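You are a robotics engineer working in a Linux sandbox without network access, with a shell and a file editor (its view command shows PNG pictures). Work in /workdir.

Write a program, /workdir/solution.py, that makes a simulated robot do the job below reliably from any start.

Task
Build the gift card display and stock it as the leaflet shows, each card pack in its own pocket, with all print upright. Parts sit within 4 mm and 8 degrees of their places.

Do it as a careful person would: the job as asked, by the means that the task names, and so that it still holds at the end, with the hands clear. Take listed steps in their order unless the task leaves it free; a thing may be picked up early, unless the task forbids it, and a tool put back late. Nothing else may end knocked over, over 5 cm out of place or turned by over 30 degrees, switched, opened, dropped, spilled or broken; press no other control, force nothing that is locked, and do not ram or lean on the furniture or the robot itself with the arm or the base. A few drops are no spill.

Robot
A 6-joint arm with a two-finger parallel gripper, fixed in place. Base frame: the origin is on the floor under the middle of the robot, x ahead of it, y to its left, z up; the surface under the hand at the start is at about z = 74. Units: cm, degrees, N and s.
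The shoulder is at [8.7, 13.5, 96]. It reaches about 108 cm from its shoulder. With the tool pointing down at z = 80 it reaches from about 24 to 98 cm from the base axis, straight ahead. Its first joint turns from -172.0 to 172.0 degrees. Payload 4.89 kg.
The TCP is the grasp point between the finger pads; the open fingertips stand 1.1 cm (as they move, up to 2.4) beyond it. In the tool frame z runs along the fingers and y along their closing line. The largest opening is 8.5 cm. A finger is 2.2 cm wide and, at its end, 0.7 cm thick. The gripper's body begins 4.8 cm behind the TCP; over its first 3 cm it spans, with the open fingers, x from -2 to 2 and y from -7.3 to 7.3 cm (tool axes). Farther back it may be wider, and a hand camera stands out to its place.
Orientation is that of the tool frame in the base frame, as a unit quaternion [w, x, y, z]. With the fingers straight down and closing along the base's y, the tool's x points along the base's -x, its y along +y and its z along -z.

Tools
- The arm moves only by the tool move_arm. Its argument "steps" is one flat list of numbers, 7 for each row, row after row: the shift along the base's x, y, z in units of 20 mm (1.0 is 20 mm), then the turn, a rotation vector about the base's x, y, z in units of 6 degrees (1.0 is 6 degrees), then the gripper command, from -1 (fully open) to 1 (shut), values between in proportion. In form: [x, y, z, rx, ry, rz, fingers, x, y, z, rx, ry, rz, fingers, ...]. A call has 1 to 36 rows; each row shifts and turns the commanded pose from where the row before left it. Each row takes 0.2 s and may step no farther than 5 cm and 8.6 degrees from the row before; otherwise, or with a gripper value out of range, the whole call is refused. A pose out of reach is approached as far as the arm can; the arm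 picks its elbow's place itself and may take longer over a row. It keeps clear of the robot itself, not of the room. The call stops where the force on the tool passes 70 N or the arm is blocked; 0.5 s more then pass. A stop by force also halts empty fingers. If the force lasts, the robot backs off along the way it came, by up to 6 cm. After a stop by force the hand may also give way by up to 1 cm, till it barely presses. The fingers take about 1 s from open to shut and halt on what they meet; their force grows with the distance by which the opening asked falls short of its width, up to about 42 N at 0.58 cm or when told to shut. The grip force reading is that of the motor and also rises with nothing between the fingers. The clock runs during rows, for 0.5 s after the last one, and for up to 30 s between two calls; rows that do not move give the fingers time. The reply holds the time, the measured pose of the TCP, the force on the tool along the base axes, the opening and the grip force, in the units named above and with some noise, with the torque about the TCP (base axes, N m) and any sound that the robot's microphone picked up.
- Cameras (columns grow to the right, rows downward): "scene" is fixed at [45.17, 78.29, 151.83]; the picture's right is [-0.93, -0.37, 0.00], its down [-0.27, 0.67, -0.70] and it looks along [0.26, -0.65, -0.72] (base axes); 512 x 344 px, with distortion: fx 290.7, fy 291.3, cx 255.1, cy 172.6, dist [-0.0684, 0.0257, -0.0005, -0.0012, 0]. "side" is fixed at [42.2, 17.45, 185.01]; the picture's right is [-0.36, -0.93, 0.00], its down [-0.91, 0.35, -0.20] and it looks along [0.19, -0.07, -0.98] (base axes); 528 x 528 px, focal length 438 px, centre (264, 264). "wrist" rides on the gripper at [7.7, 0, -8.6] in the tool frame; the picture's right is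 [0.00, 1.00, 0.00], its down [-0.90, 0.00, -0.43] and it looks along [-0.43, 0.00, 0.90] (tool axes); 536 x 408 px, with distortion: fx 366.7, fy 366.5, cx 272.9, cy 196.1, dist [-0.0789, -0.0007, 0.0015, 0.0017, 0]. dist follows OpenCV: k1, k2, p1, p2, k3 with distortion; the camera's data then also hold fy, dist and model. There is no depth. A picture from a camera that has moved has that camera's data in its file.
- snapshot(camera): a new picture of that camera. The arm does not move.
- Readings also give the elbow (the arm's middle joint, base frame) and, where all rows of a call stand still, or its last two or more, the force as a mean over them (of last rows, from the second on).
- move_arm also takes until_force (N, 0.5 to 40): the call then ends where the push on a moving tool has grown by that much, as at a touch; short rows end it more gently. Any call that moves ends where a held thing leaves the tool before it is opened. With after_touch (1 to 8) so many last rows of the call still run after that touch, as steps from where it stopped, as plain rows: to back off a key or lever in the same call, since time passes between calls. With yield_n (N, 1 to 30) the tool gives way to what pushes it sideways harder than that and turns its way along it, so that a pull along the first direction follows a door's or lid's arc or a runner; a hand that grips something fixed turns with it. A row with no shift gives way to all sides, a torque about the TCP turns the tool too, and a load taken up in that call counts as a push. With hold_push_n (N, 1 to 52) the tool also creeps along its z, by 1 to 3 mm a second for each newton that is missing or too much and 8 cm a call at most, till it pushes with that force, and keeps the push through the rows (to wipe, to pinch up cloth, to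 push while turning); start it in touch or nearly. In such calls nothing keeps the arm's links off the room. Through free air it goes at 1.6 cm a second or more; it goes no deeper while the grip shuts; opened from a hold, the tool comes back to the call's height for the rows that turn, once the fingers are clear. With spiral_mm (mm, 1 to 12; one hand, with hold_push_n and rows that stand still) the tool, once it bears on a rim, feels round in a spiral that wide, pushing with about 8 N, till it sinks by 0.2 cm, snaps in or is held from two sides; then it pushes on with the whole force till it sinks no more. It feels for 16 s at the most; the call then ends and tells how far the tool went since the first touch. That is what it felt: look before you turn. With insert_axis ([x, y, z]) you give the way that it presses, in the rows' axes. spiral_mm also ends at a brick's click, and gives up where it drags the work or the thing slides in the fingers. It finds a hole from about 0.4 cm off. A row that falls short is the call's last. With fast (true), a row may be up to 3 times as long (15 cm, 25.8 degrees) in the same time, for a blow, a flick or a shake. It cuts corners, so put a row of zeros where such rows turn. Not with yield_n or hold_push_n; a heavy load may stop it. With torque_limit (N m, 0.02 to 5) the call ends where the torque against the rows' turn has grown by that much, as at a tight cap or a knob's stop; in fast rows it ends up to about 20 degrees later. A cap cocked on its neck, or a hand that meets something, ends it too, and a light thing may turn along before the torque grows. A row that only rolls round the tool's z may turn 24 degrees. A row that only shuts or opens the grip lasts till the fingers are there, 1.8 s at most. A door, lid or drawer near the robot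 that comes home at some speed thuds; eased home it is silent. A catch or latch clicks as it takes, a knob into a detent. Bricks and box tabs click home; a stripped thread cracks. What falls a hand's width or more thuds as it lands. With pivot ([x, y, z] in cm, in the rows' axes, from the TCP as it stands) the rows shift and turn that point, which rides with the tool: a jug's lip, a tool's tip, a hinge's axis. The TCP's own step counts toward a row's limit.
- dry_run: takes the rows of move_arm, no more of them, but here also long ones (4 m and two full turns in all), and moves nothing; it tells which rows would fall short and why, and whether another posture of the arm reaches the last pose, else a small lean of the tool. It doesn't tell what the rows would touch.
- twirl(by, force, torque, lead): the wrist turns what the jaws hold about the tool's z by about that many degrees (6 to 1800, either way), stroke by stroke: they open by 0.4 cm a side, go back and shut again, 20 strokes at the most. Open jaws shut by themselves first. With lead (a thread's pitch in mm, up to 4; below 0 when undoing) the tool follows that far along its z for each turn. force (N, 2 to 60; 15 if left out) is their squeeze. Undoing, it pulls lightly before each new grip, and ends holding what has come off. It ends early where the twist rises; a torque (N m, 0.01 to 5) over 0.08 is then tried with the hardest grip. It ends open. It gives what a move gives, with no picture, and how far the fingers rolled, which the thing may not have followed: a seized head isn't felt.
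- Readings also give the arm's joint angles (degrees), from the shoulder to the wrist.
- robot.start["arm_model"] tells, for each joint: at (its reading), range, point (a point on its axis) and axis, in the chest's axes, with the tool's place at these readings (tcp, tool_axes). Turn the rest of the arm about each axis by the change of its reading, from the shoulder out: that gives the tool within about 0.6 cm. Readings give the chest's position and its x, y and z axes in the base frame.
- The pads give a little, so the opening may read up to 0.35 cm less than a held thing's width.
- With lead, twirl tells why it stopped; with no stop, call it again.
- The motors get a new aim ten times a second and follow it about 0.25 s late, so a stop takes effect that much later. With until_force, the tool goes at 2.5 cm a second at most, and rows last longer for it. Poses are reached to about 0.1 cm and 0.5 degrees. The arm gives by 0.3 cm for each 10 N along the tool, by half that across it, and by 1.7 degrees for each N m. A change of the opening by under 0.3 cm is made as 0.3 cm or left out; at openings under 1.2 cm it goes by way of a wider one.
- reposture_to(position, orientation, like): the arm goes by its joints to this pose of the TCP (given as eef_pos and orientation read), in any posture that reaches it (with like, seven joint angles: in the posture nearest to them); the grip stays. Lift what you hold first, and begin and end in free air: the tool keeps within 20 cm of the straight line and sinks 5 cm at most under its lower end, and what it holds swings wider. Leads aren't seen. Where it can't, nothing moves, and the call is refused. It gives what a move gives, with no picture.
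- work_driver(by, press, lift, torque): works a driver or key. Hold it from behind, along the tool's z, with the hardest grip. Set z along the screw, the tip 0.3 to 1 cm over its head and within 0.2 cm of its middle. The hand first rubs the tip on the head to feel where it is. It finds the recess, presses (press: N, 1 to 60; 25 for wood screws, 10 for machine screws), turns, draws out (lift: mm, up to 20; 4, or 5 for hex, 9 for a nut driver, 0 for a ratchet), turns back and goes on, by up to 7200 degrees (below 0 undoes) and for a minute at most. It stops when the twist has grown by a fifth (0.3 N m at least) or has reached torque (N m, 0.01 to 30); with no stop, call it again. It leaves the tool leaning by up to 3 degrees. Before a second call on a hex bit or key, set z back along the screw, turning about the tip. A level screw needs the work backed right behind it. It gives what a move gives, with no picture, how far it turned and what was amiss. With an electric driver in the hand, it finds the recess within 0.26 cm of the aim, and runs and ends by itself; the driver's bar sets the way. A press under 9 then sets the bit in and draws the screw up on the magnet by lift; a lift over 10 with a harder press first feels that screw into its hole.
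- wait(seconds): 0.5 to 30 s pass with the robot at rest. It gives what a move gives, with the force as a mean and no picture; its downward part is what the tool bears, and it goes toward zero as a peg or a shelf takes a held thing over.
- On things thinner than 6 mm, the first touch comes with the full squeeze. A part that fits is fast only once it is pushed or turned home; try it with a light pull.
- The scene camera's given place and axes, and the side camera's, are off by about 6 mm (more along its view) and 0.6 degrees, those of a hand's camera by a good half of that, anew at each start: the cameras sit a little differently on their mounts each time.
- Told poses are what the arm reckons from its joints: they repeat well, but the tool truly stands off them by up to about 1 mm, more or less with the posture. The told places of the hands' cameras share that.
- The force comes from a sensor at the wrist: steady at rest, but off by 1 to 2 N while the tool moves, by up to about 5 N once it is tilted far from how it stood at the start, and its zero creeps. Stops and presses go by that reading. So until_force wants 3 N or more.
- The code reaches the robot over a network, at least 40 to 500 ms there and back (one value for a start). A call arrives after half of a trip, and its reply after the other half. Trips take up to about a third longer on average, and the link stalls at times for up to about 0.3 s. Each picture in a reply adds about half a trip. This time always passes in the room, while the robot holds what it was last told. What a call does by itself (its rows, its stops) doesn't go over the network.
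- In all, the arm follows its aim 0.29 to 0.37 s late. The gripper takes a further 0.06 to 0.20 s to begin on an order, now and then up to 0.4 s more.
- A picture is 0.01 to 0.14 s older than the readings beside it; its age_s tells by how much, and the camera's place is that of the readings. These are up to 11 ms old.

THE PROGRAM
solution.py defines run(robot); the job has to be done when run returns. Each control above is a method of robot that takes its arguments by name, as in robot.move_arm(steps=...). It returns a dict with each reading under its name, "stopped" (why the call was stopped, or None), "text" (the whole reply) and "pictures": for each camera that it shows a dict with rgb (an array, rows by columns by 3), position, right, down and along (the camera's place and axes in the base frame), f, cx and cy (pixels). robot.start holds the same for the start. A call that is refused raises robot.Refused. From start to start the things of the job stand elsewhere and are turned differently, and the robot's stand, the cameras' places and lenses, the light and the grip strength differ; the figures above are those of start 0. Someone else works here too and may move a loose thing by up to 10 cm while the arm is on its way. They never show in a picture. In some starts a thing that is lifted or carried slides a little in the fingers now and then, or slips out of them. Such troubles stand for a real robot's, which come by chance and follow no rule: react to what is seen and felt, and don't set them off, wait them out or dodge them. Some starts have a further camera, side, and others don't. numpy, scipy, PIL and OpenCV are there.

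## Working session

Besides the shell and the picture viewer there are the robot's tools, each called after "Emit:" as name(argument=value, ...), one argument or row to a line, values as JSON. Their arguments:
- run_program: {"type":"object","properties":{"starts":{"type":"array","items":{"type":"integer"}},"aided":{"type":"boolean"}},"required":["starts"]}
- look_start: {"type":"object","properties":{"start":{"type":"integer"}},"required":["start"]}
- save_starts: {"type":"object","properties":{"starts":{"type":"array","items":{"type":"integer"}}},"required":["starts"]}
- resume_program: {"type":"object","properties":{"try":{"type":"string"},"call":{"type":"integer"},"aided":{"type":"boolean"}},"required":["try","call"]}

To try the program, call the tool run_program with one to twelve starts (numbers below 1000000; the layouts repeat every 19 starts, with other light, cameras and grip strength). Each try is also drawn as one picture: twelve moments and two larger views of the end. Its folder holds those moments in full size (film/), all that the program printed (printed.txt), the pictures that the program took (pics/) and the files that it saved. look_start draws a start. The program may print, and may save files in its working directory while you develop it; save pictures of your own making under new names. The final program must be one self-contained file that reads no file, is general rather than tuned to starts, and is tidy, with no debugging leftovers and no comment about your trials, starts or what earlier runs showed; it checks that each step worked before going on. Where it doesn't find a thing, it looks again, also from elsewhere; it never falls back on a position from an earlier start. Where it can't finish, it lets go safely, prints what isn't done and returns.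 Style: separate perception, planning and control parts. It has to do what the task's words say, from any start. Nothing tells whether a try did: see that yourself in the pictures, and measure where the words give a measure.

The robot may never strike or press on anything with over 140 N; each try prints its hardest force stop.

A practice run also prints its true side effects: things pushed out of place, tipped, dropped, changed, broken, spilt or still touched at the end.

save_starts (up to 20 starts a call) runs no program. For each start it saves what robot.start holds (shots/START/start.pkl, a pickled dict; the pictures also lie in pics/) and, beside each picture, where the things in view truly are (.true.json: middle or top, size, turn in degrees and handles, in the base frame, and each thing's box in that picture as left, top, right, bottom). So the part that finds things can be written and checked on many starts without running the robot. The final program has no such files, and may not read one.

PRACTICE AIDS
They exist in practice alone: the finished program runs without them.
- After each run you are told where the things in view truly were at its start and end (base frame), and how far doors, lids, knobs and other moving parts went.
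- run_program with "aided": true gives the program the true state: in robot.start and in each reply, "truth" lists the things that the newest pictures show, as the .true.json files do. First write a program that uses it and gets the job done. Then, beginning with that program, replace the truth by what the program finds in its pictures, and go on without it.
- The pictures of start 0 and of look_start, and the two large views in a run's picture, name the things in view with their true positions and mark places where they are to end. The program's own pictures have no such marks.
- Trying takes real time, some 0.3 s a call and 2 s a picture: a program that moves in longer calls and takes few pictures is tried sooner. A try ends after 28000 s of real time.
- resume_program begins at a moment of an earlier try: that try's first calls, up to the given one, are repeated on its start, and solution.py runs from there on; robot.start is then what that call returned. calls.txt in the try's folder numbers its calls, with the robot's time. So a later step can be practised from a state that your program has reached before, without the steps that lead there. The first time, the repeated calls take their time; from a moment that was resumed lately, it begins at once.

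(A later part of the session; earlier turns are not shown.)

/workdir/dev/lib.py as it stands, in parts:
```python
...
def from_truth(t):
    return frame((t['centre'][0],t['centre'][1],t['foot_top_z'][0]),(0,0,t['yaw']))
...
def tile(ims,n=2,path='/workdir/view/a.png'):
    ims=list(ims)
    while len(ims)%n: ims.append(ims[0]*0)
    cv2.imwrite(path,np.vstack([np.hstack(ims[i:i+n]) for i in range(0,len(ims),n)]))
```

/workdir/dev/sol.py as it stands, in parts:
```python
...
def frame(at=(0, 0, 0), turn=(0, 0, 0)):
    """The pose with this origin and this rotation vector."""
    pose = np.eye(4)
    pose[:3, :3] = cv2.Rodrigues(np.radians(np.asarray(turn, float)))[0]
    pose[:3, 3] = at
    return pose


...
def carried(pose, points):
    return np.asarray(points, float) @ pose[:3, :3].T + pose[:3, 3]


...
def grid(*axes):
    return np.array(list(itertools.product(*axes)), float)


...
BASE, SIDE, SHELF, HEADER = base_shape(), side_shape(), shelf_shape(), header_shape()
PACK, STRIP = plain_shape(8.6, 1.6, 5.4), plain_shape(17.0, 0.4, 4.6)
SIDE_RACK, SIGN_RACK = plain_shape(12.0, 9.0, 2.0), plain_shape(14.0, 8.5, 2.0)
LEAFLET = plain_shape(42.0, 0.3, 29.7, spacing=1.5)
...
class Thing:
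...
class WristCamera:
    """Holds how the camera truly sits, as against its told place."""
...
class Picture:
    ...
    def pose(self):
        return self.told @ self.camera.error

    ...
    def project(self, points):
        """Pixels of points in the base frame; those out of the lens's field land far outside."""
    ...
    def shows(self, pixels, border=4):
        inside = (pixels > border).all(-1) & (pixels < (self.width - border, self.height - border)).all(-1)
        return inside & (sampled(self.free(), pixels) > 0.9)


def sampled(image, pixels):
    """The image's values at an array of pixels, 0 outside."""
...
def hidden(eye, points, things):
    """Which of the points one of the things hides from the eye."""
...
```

Emit:
run_program(
  starts=[24,25,26,27,28,29,30,31,32,33,34,35],
  aided=true,
)

```text
start 24: the program ran to its end; ended at 54 s after 27 calls; force stops 0; side effects: none; picture: runs/006_start24/film.png
truly, at the start (base frame, cm): stepped side middle [62.7, -21.9, 81.9], turned -104.0 degrees; stepped side middle [67.6, -23.1, 81.9], turned -104.0 degrees; card shelf middle [48.9, 38.4, 75.6], turned -113.0 degrees; card shelf middle [59.0, 32.9, 75.6], turned -92.0 degrees; card shelf middle [65.6, 35.4, 75.6], turned -97.0 degrees; green card pack middle [48.1, -32.6, 76.7], turned 155.0 degrees; red card pack middle [48.0, 10.6, 76.7], turned -50.0 degrees; purple card pack middle [58.8, -42.1, 76.7], turned 61.0 degrees; pink card pack middle [75.7, -35.9, 76.7], turned -61.0 degrees; orange card pack middle [67.6, -43.2, 76.7], turned -136.0 degrees; blue card pack middle [45.0, -6.9, 76.7], turned 107.0 degrees; orange strip middle [72.0, 33.8, 76.8], turned -92.0 degrees; header sign middle [76.4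, 33.6, 79.8], turned -92.0 degrees; side rack middle [65.1, -22.5, 75.0], turned -104.0 degrees; leaflet middle [84.2, -6.9, 87.3], turned -92.0 degrees; display base middle [62.5, 2.0, 75.3], turned -90.0 degrees
truly, at the end (base frame, cm): stepped side middle [62.7, -21.9, 81.9], turned -104.0 degrees; stepped side middle [67.6, -23.1, 81.9], turned -104.0 degrees; card shelf middle [48.9, 38.4, 75.6], turned -113.0 degrees; card shelf middle [59.0, 32.9, 75.6], turned -92.0 degrees; card shelf middle [65.6, 35.4, 75.6], turned -97.0 degrees; green card pack middle [48.1, -32.6, 76.7], turned 155.0 degrees; red card pack middle [48.0, 10.6, 76.7], turned -50.0 degrees; purple card pack middle [58.8, -42.1, 76.7], turned 61.0 degrees; pink card pack middle [75.7, -35.9, 76.7], turned -61.0 degrees; orange card pack middle [67.6, -43.2, 76.7], turned -136.0 degrees; blue card pack middle [45.0, -6.9, 76.7], turned 107.0 degrees; orange strip middle [72.0, 33.8, 76.8], turned -92.0 degrees; header sign middle [76.4, 33.6, 79.8], turned -92.0 degrees; display base middle [62.5, 2.0, 75.3], turned -90.0 degrees; side rack middle [65.1, -22.5, 75.0], turned -104.0 degrees; leaflet middle [84.2, -6.9, 87.3], turned -92.0 degrees

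start 25: the program ran to its end; ended at 52 s after 27 calls; force stops 0; side effects: none; picture: runs/006_start25/film.png
truly, at the start (base frame, cm): stepped side middle [75.0, -34.3, 81.9], turned -98.0 degrees; stepped side middle [79.9, -34.9, 81.9], turned -98.0 degrees; card shelf middle [57.7, 26.0, 75.6], turned 93.0 degrees; card shelf middle [66.1, 17.7, 75.6], turned -89.0 degrees; card shelf middle [71.7, 20.6, 75.6], turned -90.0 degrees; green card pack middle [89.8, -48.3, 76.7], turned -141.0 degrees; red card pack middle [72.3, -53.9, 76.7], turned -169.0 degrees; purple card pack middle [46.9, -0.7, 76.7], turned -137.0 degrees; pink card pack middle [38.8, -18.5, 76.7], turned 17.0 degrees; orange card pack middle [63.1, -37.7, 76.7], turned -15.0 degrees; blue card pack middle [52.5, -38.1, 76.7], turned -166.0 degrees; orange strip middle [79.1, 19.3, 76.8], turned -78.0 degrees; header sign middle [83.3, 20.2, 79.8], turned -78.0 degrees; side rack middle [77.4, -34.6, 75.0], turned -98.0 degrees; display base middle [67.5, -8.0, 75.3], turned -90.0 degrees
truly, at the end (base frame, cm): stepped side middle [75.0, -34.3, 81.9], turned -98.0 degrees; stepped side middle [79.9, -34.9, 81.9], turned -98.0 degrees; card shelf middle [57.7, 26.0, 75.6], turned 93.0 degrees; card shelf middle [66.1, 17.7, 75.6], turned -89.0 degrees; card shelf middle [71.7, 20.6, 75.6], turned -90.0 degrees; green card pack middle [89.8, -48.3, 76.7], turned -141.0 degrees; red card pack middle [72.3, -53.9, 76.7], turned -169.0 degrees; purple card pack middle [46.9, -0.7, 76.7], turned -137.0 degrees; pink card pack middle [38.8, -18.5, 76.7], turned 17.0 degrees; orange card pack middle [63.1, -37.7, 76.7], turned -15.0 degrees; blue card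 pack middle [52.5, -38.1, 76.7], turned -166.0 degrees; orange strip middle [79.1, 19.3, 76.8], turned -78.0 degrees; header sign middle [83.3, 20.2, 79.8], turned -78.0 degrees; display base middle [67.5, -8.0, 75.3], turned -90.0 degrees; side rack middle [77.4, -34.6, 75.0], turned -98.0 degrees; leaflet middle [93.9, -15.0, 87.3], turned -90.0 degrees

start 26: the program ran to its end; ended at 51 s after 27 calls; force stops 0; side effects: none; picture: runs/006_start26/film.png
truly, at the start (base frame, cm): stepped side middle [69.5, -30.6, 81.9], turned -110.0 degrees; stepped side middle [74.2, -32.3, 81.9], turned -110.0 degrees; card shelf middle [43.5, 9.5, 75.6], turned -60.0 degrees; card shelf middle [55.7, 23.7, 75.6], turned -88.0 degrees; card shelf middle [67.9, 27.1, 75.6], turned -95.0 degrees; green card pack middle [85.8, -35.1, 76.7], turned -112.0 degrees; red card pack middle [78.0, -12.4, 76.7], turned 87.0 degrees; purple card pack middle [53.2, -39.2, 76.7], turned -146.0 degrees; pink card pack middle [68.7, -46.1, 76.7], turned 22.0 degrees; orange card pack middle [76.0, 0.5, 76.7], turned 84.0 degrees; blue card pack middle [57.0, -28.4, 76.7], turned 33.0 degrees; orange strip middle [74.6, 18.4, 76.8], turned -91.0 degrees; header sign middle [78.9, 18.4, 79.8], turned -91.0 degrees; display base middle [62.5, -3.0, 75.3], turned -90.0 degrees; sign rack middle [76.9, 18.4, 75.0], turned -91.0 degrees
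truly, at the end (base frame, cm): stepped side middle [69.5, -30.6, 81.9], turned -110.0 degrees; stepped side middle [74.2, -32.3, 81.9], turned -110.0 degrees; card shelf middle [43.5, 9.5, 75.6], turned -60.0 degrees; card shelf middle [55.7, 23.7, 75.6], turned -88.0 degrees; card shelf middle [67.9, 27.1, 75.6], turned -95.0 degrees; green card pack middle [85.8, -35.1, 76.7], turned -112.0 degrees; red card pack middle [78.0, -12.4, 76.7], turned 87.0 degrees; purple card pack middle [53.2, -39.2, 76.7], turned -146.0 degrees; pink card pack middle [68.7, -46.1, 76.7], turned 22.0 degrees; orange card pack middle [76.0, 0.5, 76.7], turned 84.0 degrees; blue card pack middle [57.0, -28.4, 76.7], turned 33.0 degrees; orange strip middle [74.6, 18.4, 76.8], turned -91.0 degrees; header sign middle [78.9, 18.4, 79.8], turned -91.0 degrees; display base middle [62.5, -3.0, 75.3], turned -90.0 degrees; sign rack middle [76.9, 18.4, 75.0], turned -91.0 degrees; side rack middle [71.9, -31.5, 75.0], turned -110.0 degrees

start 27: the program ran to its end; ended at 52 s after 27 calls; force stops 0; side effects: none; picture: runs/006_start27/film.png
truly, at the start (base frame, cm): stepped side middle [67.0, -38.8, 81.9], turned -97.0 degrees; stepped side middle [72.0, -39.4, 81.9], turned -97.0 degrees; card shelf middle [38.0, 9.1, 75.6], turned 73.0 degrees; card shelf middle [53.2, 23.5, 75.6], turned -89.0 degrees; card shelf middle [58.6, 24.2, 75.6], turned 87.0 degrees; green card pack middle [60.6, -45.9, 76.7], turned -70.0 degrees; red card pack middle [87.7, -33.9, 76.7], turned -8.0 degrees; purple card pack middle [56.6, -27.3, 76.7], turned 4.0 degrees; pink card pack middle [58.4, -34.0, 76.7], turned 23.0 degrees; orange card pack middle [44.0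, -43.4, 76.7], turned -29.0 degrees; blue card pack middle [35.2, -19.9, 76.7], turned 63.0 degrees; orange strip middle [71.2, 24.4, 76.8], turned -95.0 degrees; header sign middle [75.5, 24.0, 79.8], turned -95.0 degrees; sign rack middle [73.4, 24.2, 75.0], turned -95.0 degrees; display base middle [57.5, -8.0, 75.3], turned -90.0 degrees
truly, at the end (base frame, cm): stepped side middle [67.0, -38.8, 81.9], turned -97.0 degrees; stepped side middle [72.0, -39.4, 81.9], turned -97.0 degrees; card shelf middle [38.0, 9.1, 75.6], turned 73.0 degrees; card shelf middle [53.2, 23.5, 75.6], turned -89.0 degrees; card shelf middle [58.6, 24.2, 75.6], turned 87.0 degrees; green card pack middle [60.6, -45.9, 76.7], turned -70.0 degrees; red card pack middle [87.7, -33.9, 76.7], turned -8.0 degrees; purple card pack middle [56.6, -27.3, 76.7], turned 4.0 degrees; pink card pack middle [58.4, -34.0, 76.7], turned 23.0 degrees; orange card pack middle [44.0, -43.4, 76.7], turned -29.0 degrees; blue card pack middle [35.2, -19.9, 76.7], turned 63.0 degrees; orange strip middle [71.2, 24.4, 76.8], turned -95.0 degrees; header sign middle [75.5, 24.0, 79.8], turned -95.0 degrees; display base middle [57.5, -8.0, 75.3], turned -90.0 degrees

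start 28: the program ran to its end; ended at 54 s after 27 calls; force stops 0; side effects: none; picture: runs/006_start28/film.png
truly, at the start (base frame, cm): stepped side middle [86.3, -27.2, 81.9], turned -126.0 degrees; stepped side middle [90.4, -30.1, 81.9], turned -126.0 degrees; card shelf middle [61.3, 34.7, 75.6], turned -119.0 degrees; card shelf middle [74.0, 31.3, 75.6], turned -94.0 degrees; card shelf middle [53.1, 12.5, 75.6], turned 171.0 degrees; green card pack middle [86.9, -47.1, 76.7], turned -142.0 degrees; red card pack middle [56.9, -32.4, 76.7], turned -173.0 degrees; purple card pack middle [92.1, -13.0, 76.7], turned -113.0 degrees; pink card pack middle [59.9, -23.8, 76.7], turned 146.0 degrees; orange card pack middle [95.4, 0.2, 76.7], turned -77.0 degrees; blue card pack middle [69.3, -34.6, 76.7], turned 172.0 degrees; orange strip middle [82.5, 24.5, 76.8], turned -97.0 degrees; header sign middle [86.8, 23.9, 79.8], turned -97.0 degrees
truly, at the end (base frame, cm): stepped side middle [86.3, -27.2, 81.9], turned -126.0 degrees; stepped side middle [90.4, -30.1, 81.9], turned -126.0 degrees; card shelf middle [61.3, 34.7, 75.6], turned -119.0 degrees; card shelf middle [74.0, 31.3, 75.6], turned -94.0 degrees; card shelf middle [53.1, 12.5, 75.6], turned 171.0 degrees; green card pack middle [86.9, -47.1, 76.7], turned -142.0 degrees; red card pack middle [56.9, -32.4, 76.7], turned -173.0 degrees; purple card pack middle [92.1, -13.0, 76.7], turned -113.0 degrees; pink card pack middle [59.9, -23.8, 76.7], turned 146.0 degrees; orange card pack middle [95.4, 0.2, 76.7], turned -77.0 degrees; blue card pack middle [69.3, -34.6, 76.7], turned 172.0 degrees; orange strip middle [82.5, 24.5, 76.8], turned -97.0 degrees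; header sign middle [86.8, 23.9, 79.8], turned -97.0 degrees; display base middle [77.5, -3.0, 75.3], turned -90.0 degrees; sign rack middle [84.8, 24.2, 75.0], turned -97.0 degrees; side rack middle [88.3, -28.7, 75.0], turned -126.0 degrees

start 29: the program ran to its end; ended at 53 s after 27 calls; force stops 0; side effects: none; picture: runs/006_start29/film.png
truly, at the start (base frame, cm): stepped side middle [76.4, -32.1, 81.9], turned -94.0 degrees; stepped side middle [81.4, -32.4, 81.9], turned -94.0 degrees; card shelf middle [49.2, 15.2, 75.6], turned -110.0 degrees; card shelf middle [63.0, 25.7, 75.6], turned -104.0 degrees; card shelf middle [72.3, 25.0, 75.6], turned -85.0 degrees; green card pack middle [76.5, -20.3, 76.7], turned 166.0 degrees; red card pack middle [66.0, -21.4, 76.7], turned -154.0 degrees; purple card pack middle [54.4, -39.7, 76.7], turned -53.0 degrees; pink card pack middle [65.3, -32.3, 76.7], turned 92.0 degrees; orange card pack middle [79.5, -47.0, 76.7], turned 123.0 degrees; blue card pack middle [54.2, -23.4, 76.7], turned 110.0 degrees; orange strip middle [79.2, 28.9, 76.8], turned -95.0 degrees; header sign middle [83.5, 28.5, 79.8], turned -95.0 degrees; display base middle [67.5, -3.0, 75.3], turned -90.0 degrees
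truly, at the end (base frame, cm): stepped side middle [76.4, -32.1, 81.9], turned -94.0 degrees; stepped side middle [81.4, -32.4, 81.9], turned -94.0 degrees; card shelf middle [49.2, 15.2, 75.6], turned -110.0 degrees; card shelf middle [63.0, 25.7, 75.6], turned -104.0 degrees; card shelf middle [72.3, 25.0, 75.6], turned -85.0 degrees; green card pack middle [76.5, -20.3, 76.7], turned 166.0 degrees; red card pack middle [66.0, -21.4, 76.7], turned -154.0 degrees; purple card pack middle [54.4, -39.7, 76.7], turned -53.0 degrees; pink card pack middle [65.3, -32.3, 76.7], turned 92.0 degrees; orange card pack middle [79.5, -47.0, 76.7], turned 123.0 degrees; blue card pack middle [54.2, -23.4, 76.7], turned 110.0 degrees; orange strip middle [79.2, 28.9, 76.8], turned -95.0 degrees; header sign middle [83.5, 28.5, 79.8], turned -95.0 degrees; display base middle [67.5, -3.0, 75.3], turned -90.0 degrees; side rack middle [78.9, -32.3, 75.0], turned -94.0 degrees; leaflet middle [95.8, -8.9, 87.3], turned -91.0 degrees

start 30: the program ran to its end; ended at 60 s after 27 calls; force stops 0; side effects: none; picture: runs/006_start30/film.png
truly, at the start (base frame, cm): stepped side middle [75.7, -30.2, 81.9], turned -115.0 degrees; stepped side middle [80.3, -32.4, 81.9], turned -115.0 degrees; card shelf middle [47.2, 3.8, 75.6], turned 100.0 degrees; card shelf middle [59.2, 26.5, 75.6], turned -102.0 degrees; card shelf middle [68.3, 30.1, 75.6], turned -83.0 degrees; green card pack middle [68.5, -33.7, 76.7], turned 97.0 degrees; red card pack middle [59.1, -38.0, 76.7], turned -166.0 degrees; purple card pack middle [54.1, -21.0, 76.7], turned 0.0 degrees; pink card pack middle [41.7, -31.0, 76.7], turned 52.0 degrees; orange card pack middle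 [93.9, -32.6, 76.7], turned 35.0 degrees; blue card pack middle [68.8, -19.5, 76.7], turned 12.0 degrees; orange strip middle [79.0, 26.9, 76.8], turned -76.0 degrees; header sign middle [83.2, 27.9, 79.8], turned -76.0 degrees; display base middle [67.5, -3.0, 75.3], turned -90.0 degrees; sign rack middle [81.2, 27.4, 75.0], turned -76.0 degrees
truly, at the end (base frame, cm): stepped side middle [75.7, -30.2, 81.9], turned -115.0 degrees; stepped side middle [80.3, -32.4, 81.9], turned -115.0 degrees; card shelf middle [47.2, 3.8, 75.6], turned 100.0 degrees; card shelf middle [59.2, 26.5, 75.6], turned -102.0 degrees; card shelf middle [68.3, 30.1, 75.6], turned -83.0 degrees; green card pack middle [68.5, -33.7, 76.7], turned 97.0 degrees; red card pack middle [59.1, -38.0, 76.7], turned -166.0 degrees; purple card pack middle [54.1, -21.0, 76.7], turned 0.0 degrees; pink card pack middle [41.7, -31.0, 76.7], turned 52.0 degrees; orange card pack middle [93.9, -32.6, 76.7], turned 35.0 degrees; blue card pack middle [68.8, -19.5, 76.7], turned 12.0 degrees; orange strip middle [79.0, 26.9, 76.8], turned -76.0 degrees; header sign middle [83.2, 27.9, 79.8], turned -76.0 degrees; display base middle [67.5, -3.0, 75.3], turned -90.0 degrees; side rack middle [78.0, -31.3, 75.0], turned -115.0 degrees

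start 31: the program ran to its end; ended at 53 s after 27 calls; force stops 0; side effects: none; picture: runs/006_start31/film.png
truly, at the start (base frame, cm): stepped side middle [89.7, -25.4, 81.9], turned -94.0 degrees; stepped side middle [94.6, -25.7, 81.9], turned -94.0 degrees; card shelf middle [55.8, 19.3, 75.6], turned -70.0 degrees; card shelf middle [72.6, 28.7, 75.6], turned -84.0 degrees; card shelf middle [81.6, 30.9, 75.6], turned -88.0 degrees; green card pack middle [73.3, -29.3, 76.7], turned -40.0 degrees; red card pack middle [55.3, -35.1, 76.7], turned -72.0 degrees; purple card pack middle [93.9, -8.0, 76.7], turned 64.0 degrees; pink card pack middle [65.8, -30.2, 76.7], turned -97.0 degrees; orange card pack middle [76.1, -22.4, 76.7], turned -177.0 degrees; blue card pack middle [56.6, -16.9, 76.7], turned 19.0 degrees; orange strip middle [89.6, 33.6, 76.8], turned -89.0 degrees; header sign middle [94.0, 33.7, 79.8], turned -89.0 degrees; display base middle [77.5, 2.0, 75.3], turned -90.0 degrees
truly, at the end (base frame, cm): stepped side middle [89.7, -25.4, 81.9], turned -94.0 degrees; stepped side middle [94.6, -25.7, 81.9], turned -94.0 degrees; card shelf middle [55.8, 19.3, 75.6], turned -70.0 degrees; card shelf middle [72.6, 28.7, 75.6], turned -84.0 degrees; card shelf middle [81.6, 30.9, 75.6], turned -88.0 degrees; green card pack middle [73.3, -29.3, 76.7], turned -40.0 degrees; red card pack middle [55.3, -35.1, 76.7], turned -72.0 degrees; purple card pack middle [93.9, -8.0, 76.7], turned 64.0 degrees; pink card pack middle [65.8, -30.2, 76.7], turned -97.0 degrees; orange card pack middle [76.1, -22.4, 76.7], turned -177.0 degrees; blue card pack middle [56.6, -16.9, 76.7], turned 19.0 degrees; orange strip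 middle [89.6, 33.6, 76.8], turned -89.0 degrees; header sign middle [94.0, 33.7, 79.8], turned -89.0 degrees; display base middle [77.5, 2.0, 75.3], turned -90.0 degrees; side rack middle [92.2, -25.6, 75.0], turned -94.0 degrees

start 32: the program ran to its end; ended at 57 s after 27 calls; force stops 0; side effects: none; picture: runs/006_start32/film.png
truly, at the start (base frame, cm): stepped side middle [86.4, -21.1, 81.9], turned -94.0 degrees; stepped side middle [91.3, -21.5, 81.9], turned -94.0 degrees; card shelf middle [54.4, 31.4, 75.6], turned -156.0 degrees; card shelf middle [69.5, 45.5, 75.6], turned -85.0 degrees; card shelf middle [77.2, 36.1, 75.6], turned -84.0 degrees; green card pack middle [77.4, -18.0, 76.7], turned -106.0 degrees; red card pack middle [49.5, 0.5, 76.7], turned -95.0 degrees; purple card pack middle [59.7, 1.5, 76.7], turned 98.0 degrees; pink card pack middle [77.8, -10.4, 76.7], turned 179.0 degrees; orange card pack middle [93.2, -36.6, 76.7], turned -141.0 degrees; blue card pack middle [70.1, -25.7, 76.7], turned -15.0 degrees; orange strip middle [88.2, 35.9, 76.8], turned -101.0 degrees; header sign middle [92.4, 35.1, 79.8], turned -101.0 degrees
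truly, at the end (base frame, cm): stepped side middle [86.4, -21.1, 81.9], turned -94.0 degrees; stepped side middle [91.3, -21.5, 81.9], turned -94.0 degrees; card shelf middle [54.4, 31.4, 75.6], turned -156.0 degrees; card shelf middle [69.5, 45.5, 75.6], turned -85.0 degrees; card shelf middle [77.2, 36.1, 75.6], turned -84.0 degrees; green card pack middle [77.4, -18.0, 76.7], turned -106.0 degrees; red card pack middle [49.5, 0.5, 76.7], turned -95.0 degrees; purple card pack middle [59.7, 1.5, 76.7], turned 98.0 degrees; pink card pack middle [77.8, -10.4, 76.7], turned 179.0 degrees; orange card pack middle [93.2, -36.6, 76.7], turned -141.0 degrees; blue card pack middle [70.1, -25.7, 76.7], turned -15.0 degrees; orange strip middle [88.2, 35.9, 76.8], turned -101.0 degrees; header sign middle [92.4, 35.1, 79.8], turned -101.0 degrees; display base middle [77.5, 7.0, 75.3], turned -90.0 degrees; side rack middle [88.8, -21.3, 75.0], turned -94.0 degrees; sign rack middle [90.4, 35.5, 75.0], turned -101.0 degrees

start 33: the program ran to its end; ended at 55 s after 27 calls; force stops 0; side effects: none; picture: runs/006_start33/film.png
truly, at the start (base frame, cm): stepped side middle [80.0, -36.1, 81.9], turned -64.0 degrees; stepped side middle [84.5, -33.9, 81.9], turned -64.0 degrees; card shelf middle [44.8, 11.5, 75.6], turned -123.0 degrees; card shelf middle [64.6, 28.9, 75.6], turned -69.0 degrees; card shelf middle [87.8, 1.8, 75.6], turned 91.0 degrees; green card pack middle [41.8, -28.6, 76.7], turned 46.0 degrees; red card pack middle [56.8, -22.5, 76.7], turned -110.0 degrees; purple card pack middle [42.3, -11.2, 76.7], turned -60.0 degrees; pink card pack middle [70.5, -47.0, 76.7], turned -84.0 degrees; orange card pack middle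 [70.2, -23.8, 76.7], turned 98.0 degrees; blue card pack middle [59.0, -45.4, 76.7], turned 87.0 degrees; orange strip middle [82.7, 28.6, 76.8], turned -89.0 degrees; header sign middle [87.0, 28.7, 79.8], turned -89.0 degrees; display base middle [67.5, -3.0, 75.3], turned -90.0 degrees
truly, at the end (base frame, cm): stepped side middle [80.0, -36.1, 81.9], turned -64.0 degrees; stepped side middle [84.5, -33.9, 81.9], turned -64.0 degrees; card shelf middle [44.8, 11.5, 75.6], turned -123.0 degrees; card shelf middle [64.6, 28.9, 75.6], turned -69.0 degrees; card shelf middle [87.8, 1.8, 75.6], turned 91.0 degrees; green card pack middle [41.8, -28.6, 76.7], turned 46.0 degrees; red card pack middle [56.8, -22.5, 76.7], turned -110.0 degrees; purple card pack middle [42.3, -11.2, 76.7], turned -60.0 degrees; pink card pack middle [70.5, -47.0, 76.7], turned -84.0 degrees; orange card pack middle [70.2, -23.8, 76.7], turned 98.0 degrees; blue card pack middle [59.0, -45.4, 76.7], turned 87.0 degrees; orange strip middle [82.7, 28.6, 76.8], turned -89.0 degrees; header sign middle [87.0, 28.7, 79.8], turned -89.0 degrees; display base middle [67.5, -3.0, 75.3], turned -90.0 degrees

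start 34: the program ran to its end; ended at 51 s after 27 calls; force stops 0; side effects: none; picture: runs/006_start34/film.png
truly, at the start (base frame, cm): stepped side middle [75.5, -21.9, 81.9], turned -63.0 degrees; stepped side middle [80.0, -19.6, 81.9], turned -63.0 degrees; card shelf middle [49.0, 20.9, 75.6], turned -138.0 degrees; card shelf middle [68.2, 29.1, 75.6], turned -105.0 degrees; card shelf middle [76.4, 32.2, 75.6], turned -85.0 degrees; green card pack middle [53.7, -6.4, 76.7], turned -112.0 degrees; red card pack middle [61.4, -17.3, 76.7], turned -63.0 degrees; purple card pack middle [64.2, -45.5, 76.7], turned 105.0 degrees; pink card pack middle [88.1, 2.5, 76.7], turned 107.0 degrees; orange card pack middle [49.0, -16.2, 76.7], turned 16.0 degrees; blue card pack middle [55.7, -25.5, 76.7], turned 165.0 degrees; orange strip middle [83.8, 34.8, 76.8], turned -92.0 degrees; header sign middle [88.1, 34.7, 79.8], turned -92.0 degrees
truly, at the end (base frame, cm): stepped side middle [75.5, -21.9, 81.9], turned -63.0 degrees; stepped side middle [80.0, -19.6, 81.9], turned -63.0 degrees; card shelf middle [49.0, 20.9, 75.6], turned -138.0 degrees; card shelf middle [68.2, 29.1, 75.6], turned -105.0 degrees; card shelf middle [76.4, 32.2, 75.6], turned -85.0 degrees; green card pack middle [53.7, -6.4, 76.7], turned -112.0 degrees; red card pack middle [61.4, -17.3, 76.7], turned -63.0 degrees; purple card pack middle [64.2, -45.5, 76.7], turned 105.0 degrees; pink card pack middle [88.1, 2.5, 76.7], turned 107.0 degrees; orange card pack middle [49.0, -16.2, 76.7], turned 16.0 degrees; blue card pack middle [55.7, -25.5, 76.7], turned 165.0 degrees; orange strip middle [83.8, 34.8, 76.8], turned -92.0 degrees; header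 sign middle [88.1, 34.7, 79.8], turned -92.0 degrees; display base middle [72.5, 2.0, 75.3], turned -90.0 degrees; side rack middle [77.7, -20.8, 75.0], turned -63.0 degrees

start 35: the program ran to its end; ended at 66 s after 27 calls; force stops 0; side effects: none; picture: runs/006_start35/film.png
truly, at the start (base frame, cm): stepped side middle [80.8, -22.7, 81.9], turned -103.0 degrees; stepped side middle [85.7, -23.8, 81.9], turned -103.0 degrees; card shelf middle [62.4, 48.0, 75.6], turned 111.0 degrees; card shelf middle [58.2, 23.1, 75.6], turned -90.0 degrees; card shelf middle [75.9, 33.2, 75.6], turned 84.0 degrees; green card pack middle [64.3, -25.6, 76.7], turned 78.0 degrees; red card pack middle [55.6, -10.9, 76.7], turned 99.0 degrees; purple card pack middle [47.3, -13.0, 76.7], turned 163.0 degrees; pink card pack middle [72.1, -32.1, 76.7], turned -52.0 degrees; orange card pack middle [86.2, 5.8, 76.7], turned -77.0 degrees; blue card pack middle [72.1, -12.6, 76.7], turned 59.0 degrees; orange strip middle [87.1, 39.0, 76.8], turned -88.0 degrees; header sign middle [91.4, 39.1, 79.8], turned -88.0 degrees
truly, at the end (base frame, cm): stepped side middle [80.8, -22.7, 81.9], turned -103.0 degrees; stepped side middle [85.7, -23.8, 81.9], turned -103.0 degrees; card shelf middle [62.4, 48.0, 75.6], turned 111.0 degrees; card shelf middle [58.2, 23.1, 75.6], turned -90.0 degrees; card shelf middle [75.9, 33.2, 75.6], turned 84.0 degrees; green card pack middle [64.3, -25.6, 76.7], turned 78.0 degrees; red card pack middle [55.6, -10.9, 76.7], turned 99.0 degrees; purple card pack middle [47.3, -13.0, 76.7], turned 163.0 degrees; pink card pack middle [72.1, -32.1, 76.7], turned -52.0 degrees; orange card pack middle [86.2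, 5.8, 76.7], turned -77.0 degrees; blue card pack middle [72.1, -12.6, 76.7], turned 59.0 degrees; orange strip middle [87.1, 39.0, 76.8], turned -88.0 degrees; header sign middle [91.4, 39.1, 79.8], turned -88.0 degrees; display base middle [72.5, 7.0, 75.3], turned -90.0 degrees; side rack middle [83.3, -23.3, 75.0], turned -103.0 degrees
```

```bash
cd /workdir; cat > dev/t3.py <<'E'
from lib import *
ims=[]
for f in sorted(glob.glob('/workdir/runs/*/survey.pkl')):
    S=pickle.load(open(f,'rb')); im=np.ascontiguousarray(S[3][1]['rgb'][::-1,::-1,::-1]); im=cv2.resize(im,None,fx=.85,fy=.85,interpolation=cv2.INTER_AREA)
    cv2.putText(im,f.split('/')[-2],(5,20),0,0.6,(0,255,255),2); ims.append(im)
tile(ims,4)
E
cd dev; python3 t3.py
```

```text
(no output)
```

View /workdir/view/a.png

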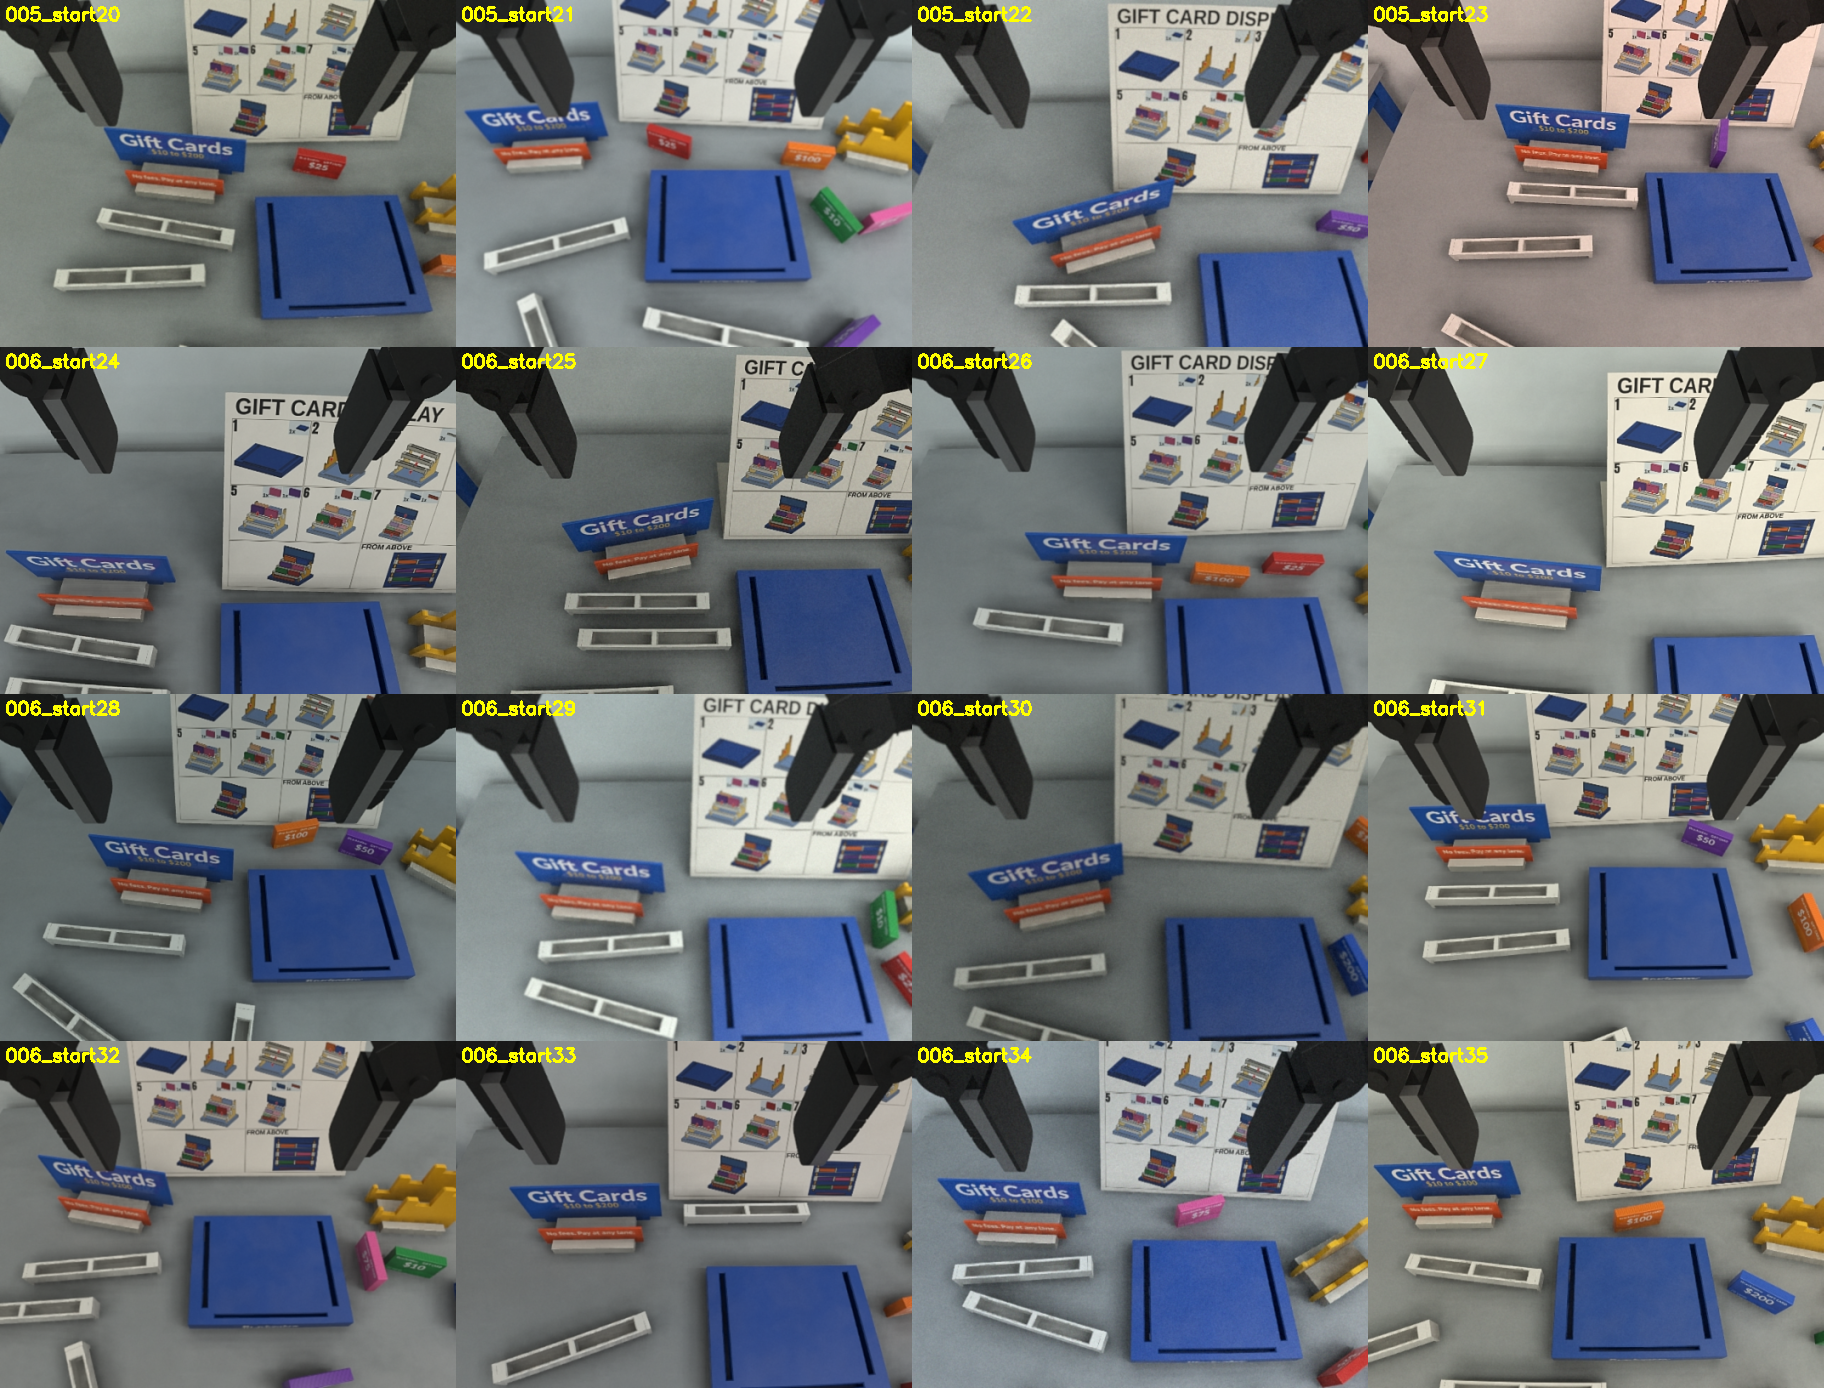

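```bash
cd /workdir/dev && cat >> lib.py <<'E'
SH={'stepped side':SIDE,'card shelf':SHELF,'orange strip':STRIP,'header sign':HEADER,'display base':BASE,'side rack':SIDE_RACK,'sign rack':SIGN_RACK,'leaflet':LEAFLET}
def truth_things(truths):
    th={}
    for tr in truths:
        for t in tr or []: th[(t['name'],tuple(t['centre']))]=t
    out=[]
    for t in th.values():
        sh=SH.get(t['name'],PACK); pose=from_truth(t)
        if sh is LEAFLET: pose=frame(t['centre'],(0,0,t['yaw']))@frame(turn=(-27,0,0))@frame((0,0,-14.85))
        out.append(Thing(t['name'],sh,'',pose))
    return out
def surveys():
    for f in sorted(glob.glob('/workdir/runs/*/survey.pkl')):
        S=pickle.load(open(f,'rb')); cam=WristCamera()
        yield int(f.split('start')[1].split('/')[0]),cam,[Picture(s[1],cam,s[5]) for s in S],truth_things([s[2] for s in S])
E
cat > t4.py <<'E'
from lib import *
import collections
H=collections.defaultdict(list)
for n,cam,P,T in surveys():
    for p in P[:9]:
        g=grid(np.arange(35,100,2),np.arange(-55,50,2),[74]); px=p.project(g); ok=p.shows(px); c=sampled(p.rgb,px[ok])
        s=1-c.min(1)/np.maximum(c.max(1),1); tab=np.median(c[s<0.3],0)
        hsv=cv2.cvtColor(p.rgb/tab,cv2.COLOR_RGB2HSV)
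        H['table'].append((0,1-tab.min()/tab.max(),tab.mean()))
        for t in T:
            if t.shape in(LEAFLET,SIDE_RACK,SIGN_RACK): continue
            sh=t.shape; q=sh.middle+sh.size*np.random.uniform(-.35,.35,(60,3))
            if sh is SIDE: q[:,2]=np.random.uniform(3,5,60); q[:,0]=np.abs(q[:,0])
            if sh is SHELF: q[:,2]=3.2; q[:,0]=np.sign(q[:,0])*10.2
            if sh is STRIP: q[:,2]=np.random.uniform(3,4,60)
            q=carried(t.pose,q); px=p.project(q); ok=p.shows(px)&~hidden(p.pose[:3,3],q,[o for o in T if o is not t])
            if ok.sum()<50: continue
            v=hsv[np.rint(px[ok,1]).astype(int),np.rint(px[ok,0]).astype(int)]
            h=np.median((v[:,0]+60)%360 if 'pink' in t.name or 'red' in t.name or 'orange' in t.name else v[:,0]+60)-60
            H[t.name].append((h,np.median(v[:,1]),np.median(v[:,2])))
for k,v in H.items(): print(k,len(v),*np.percentile(np.array(v),[1,10,50,90,99],axis=0).T.round(2))
E
python3 t4.py
```

```text
table 144 [0. 0. 0. 0. 0.] [0.02 0.03 0.05 0.1  0.13] [ 93.09 105.49 131.87 153.4  171.23]
stepped side 87 [29.48 35.02 38.05 40.3  41.11] [0.55 0.61 0.76 0.84 0.86] [0.82 0.91 1.27 1.46 1.55]
purple card pack 56 [266.3  269.24 270.63 272.05 276.77] [0.23 0.4  0.53 0.6  0.63] [0.68 0.84 1.05 1.17 1.45]
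orange card pack 60 [18.27 19.36 20.92 22.83 24.26] [0.45 0.6  0.7  0.79 0.87] [0.91 1.03 1.29 1.63 1.75]
display base 77 [222.46 222.69 223.15 224.32 225.54] [0.52 0.59 0.63 0.65 0.67] [0.94 1.01 1.1  1.21 1.25]
card shelf 143 [21.03 26.31 30.46 35.36 67.48] [0.03 0.05 0.06 0.07 0.08] [1.47 1.54 1.63 1.74 1.91]
orange strip 52 [-2.11 11.86 12.96 15.   15.82] [0.23 0.49 0.58 0.71 0.73] [0.83 1.2  1.38 1.44 1.5 ]
header sign 38 [221.02 224.15 228.54 231.57 235.56] [0.2  0.22 0.43 0.56 0.6 ] [0.78 0.82 0.93 1.06 1.27]
red card pack 62 [-0.93  0.79  2.17  2.68  3.14] [0.42 0.51 0.66 0.75 0.78] [0.67 0.87 1.14 1.35 1.53]
green card pack 63 [125.4  130.19 132.9  134.89 138.29] [0.31 0.37 0.49 0.64 0.71] [0.56 0.64 0.88 0.99 1.07]
pink card pack 62 [-30.73 -27.53 -26.1  -24.22 -22.84] [0.33 0.47 0.53 0.57 0.59] [0.88 1.04 1.43 1.65 1.72]
blue card pack 60 [222.22 223.16 224.55 226.24 228.92] [0.37 0.51 0.65 0.73 0.76] [0.67 0.84 1.17 1.33 1.46]
```

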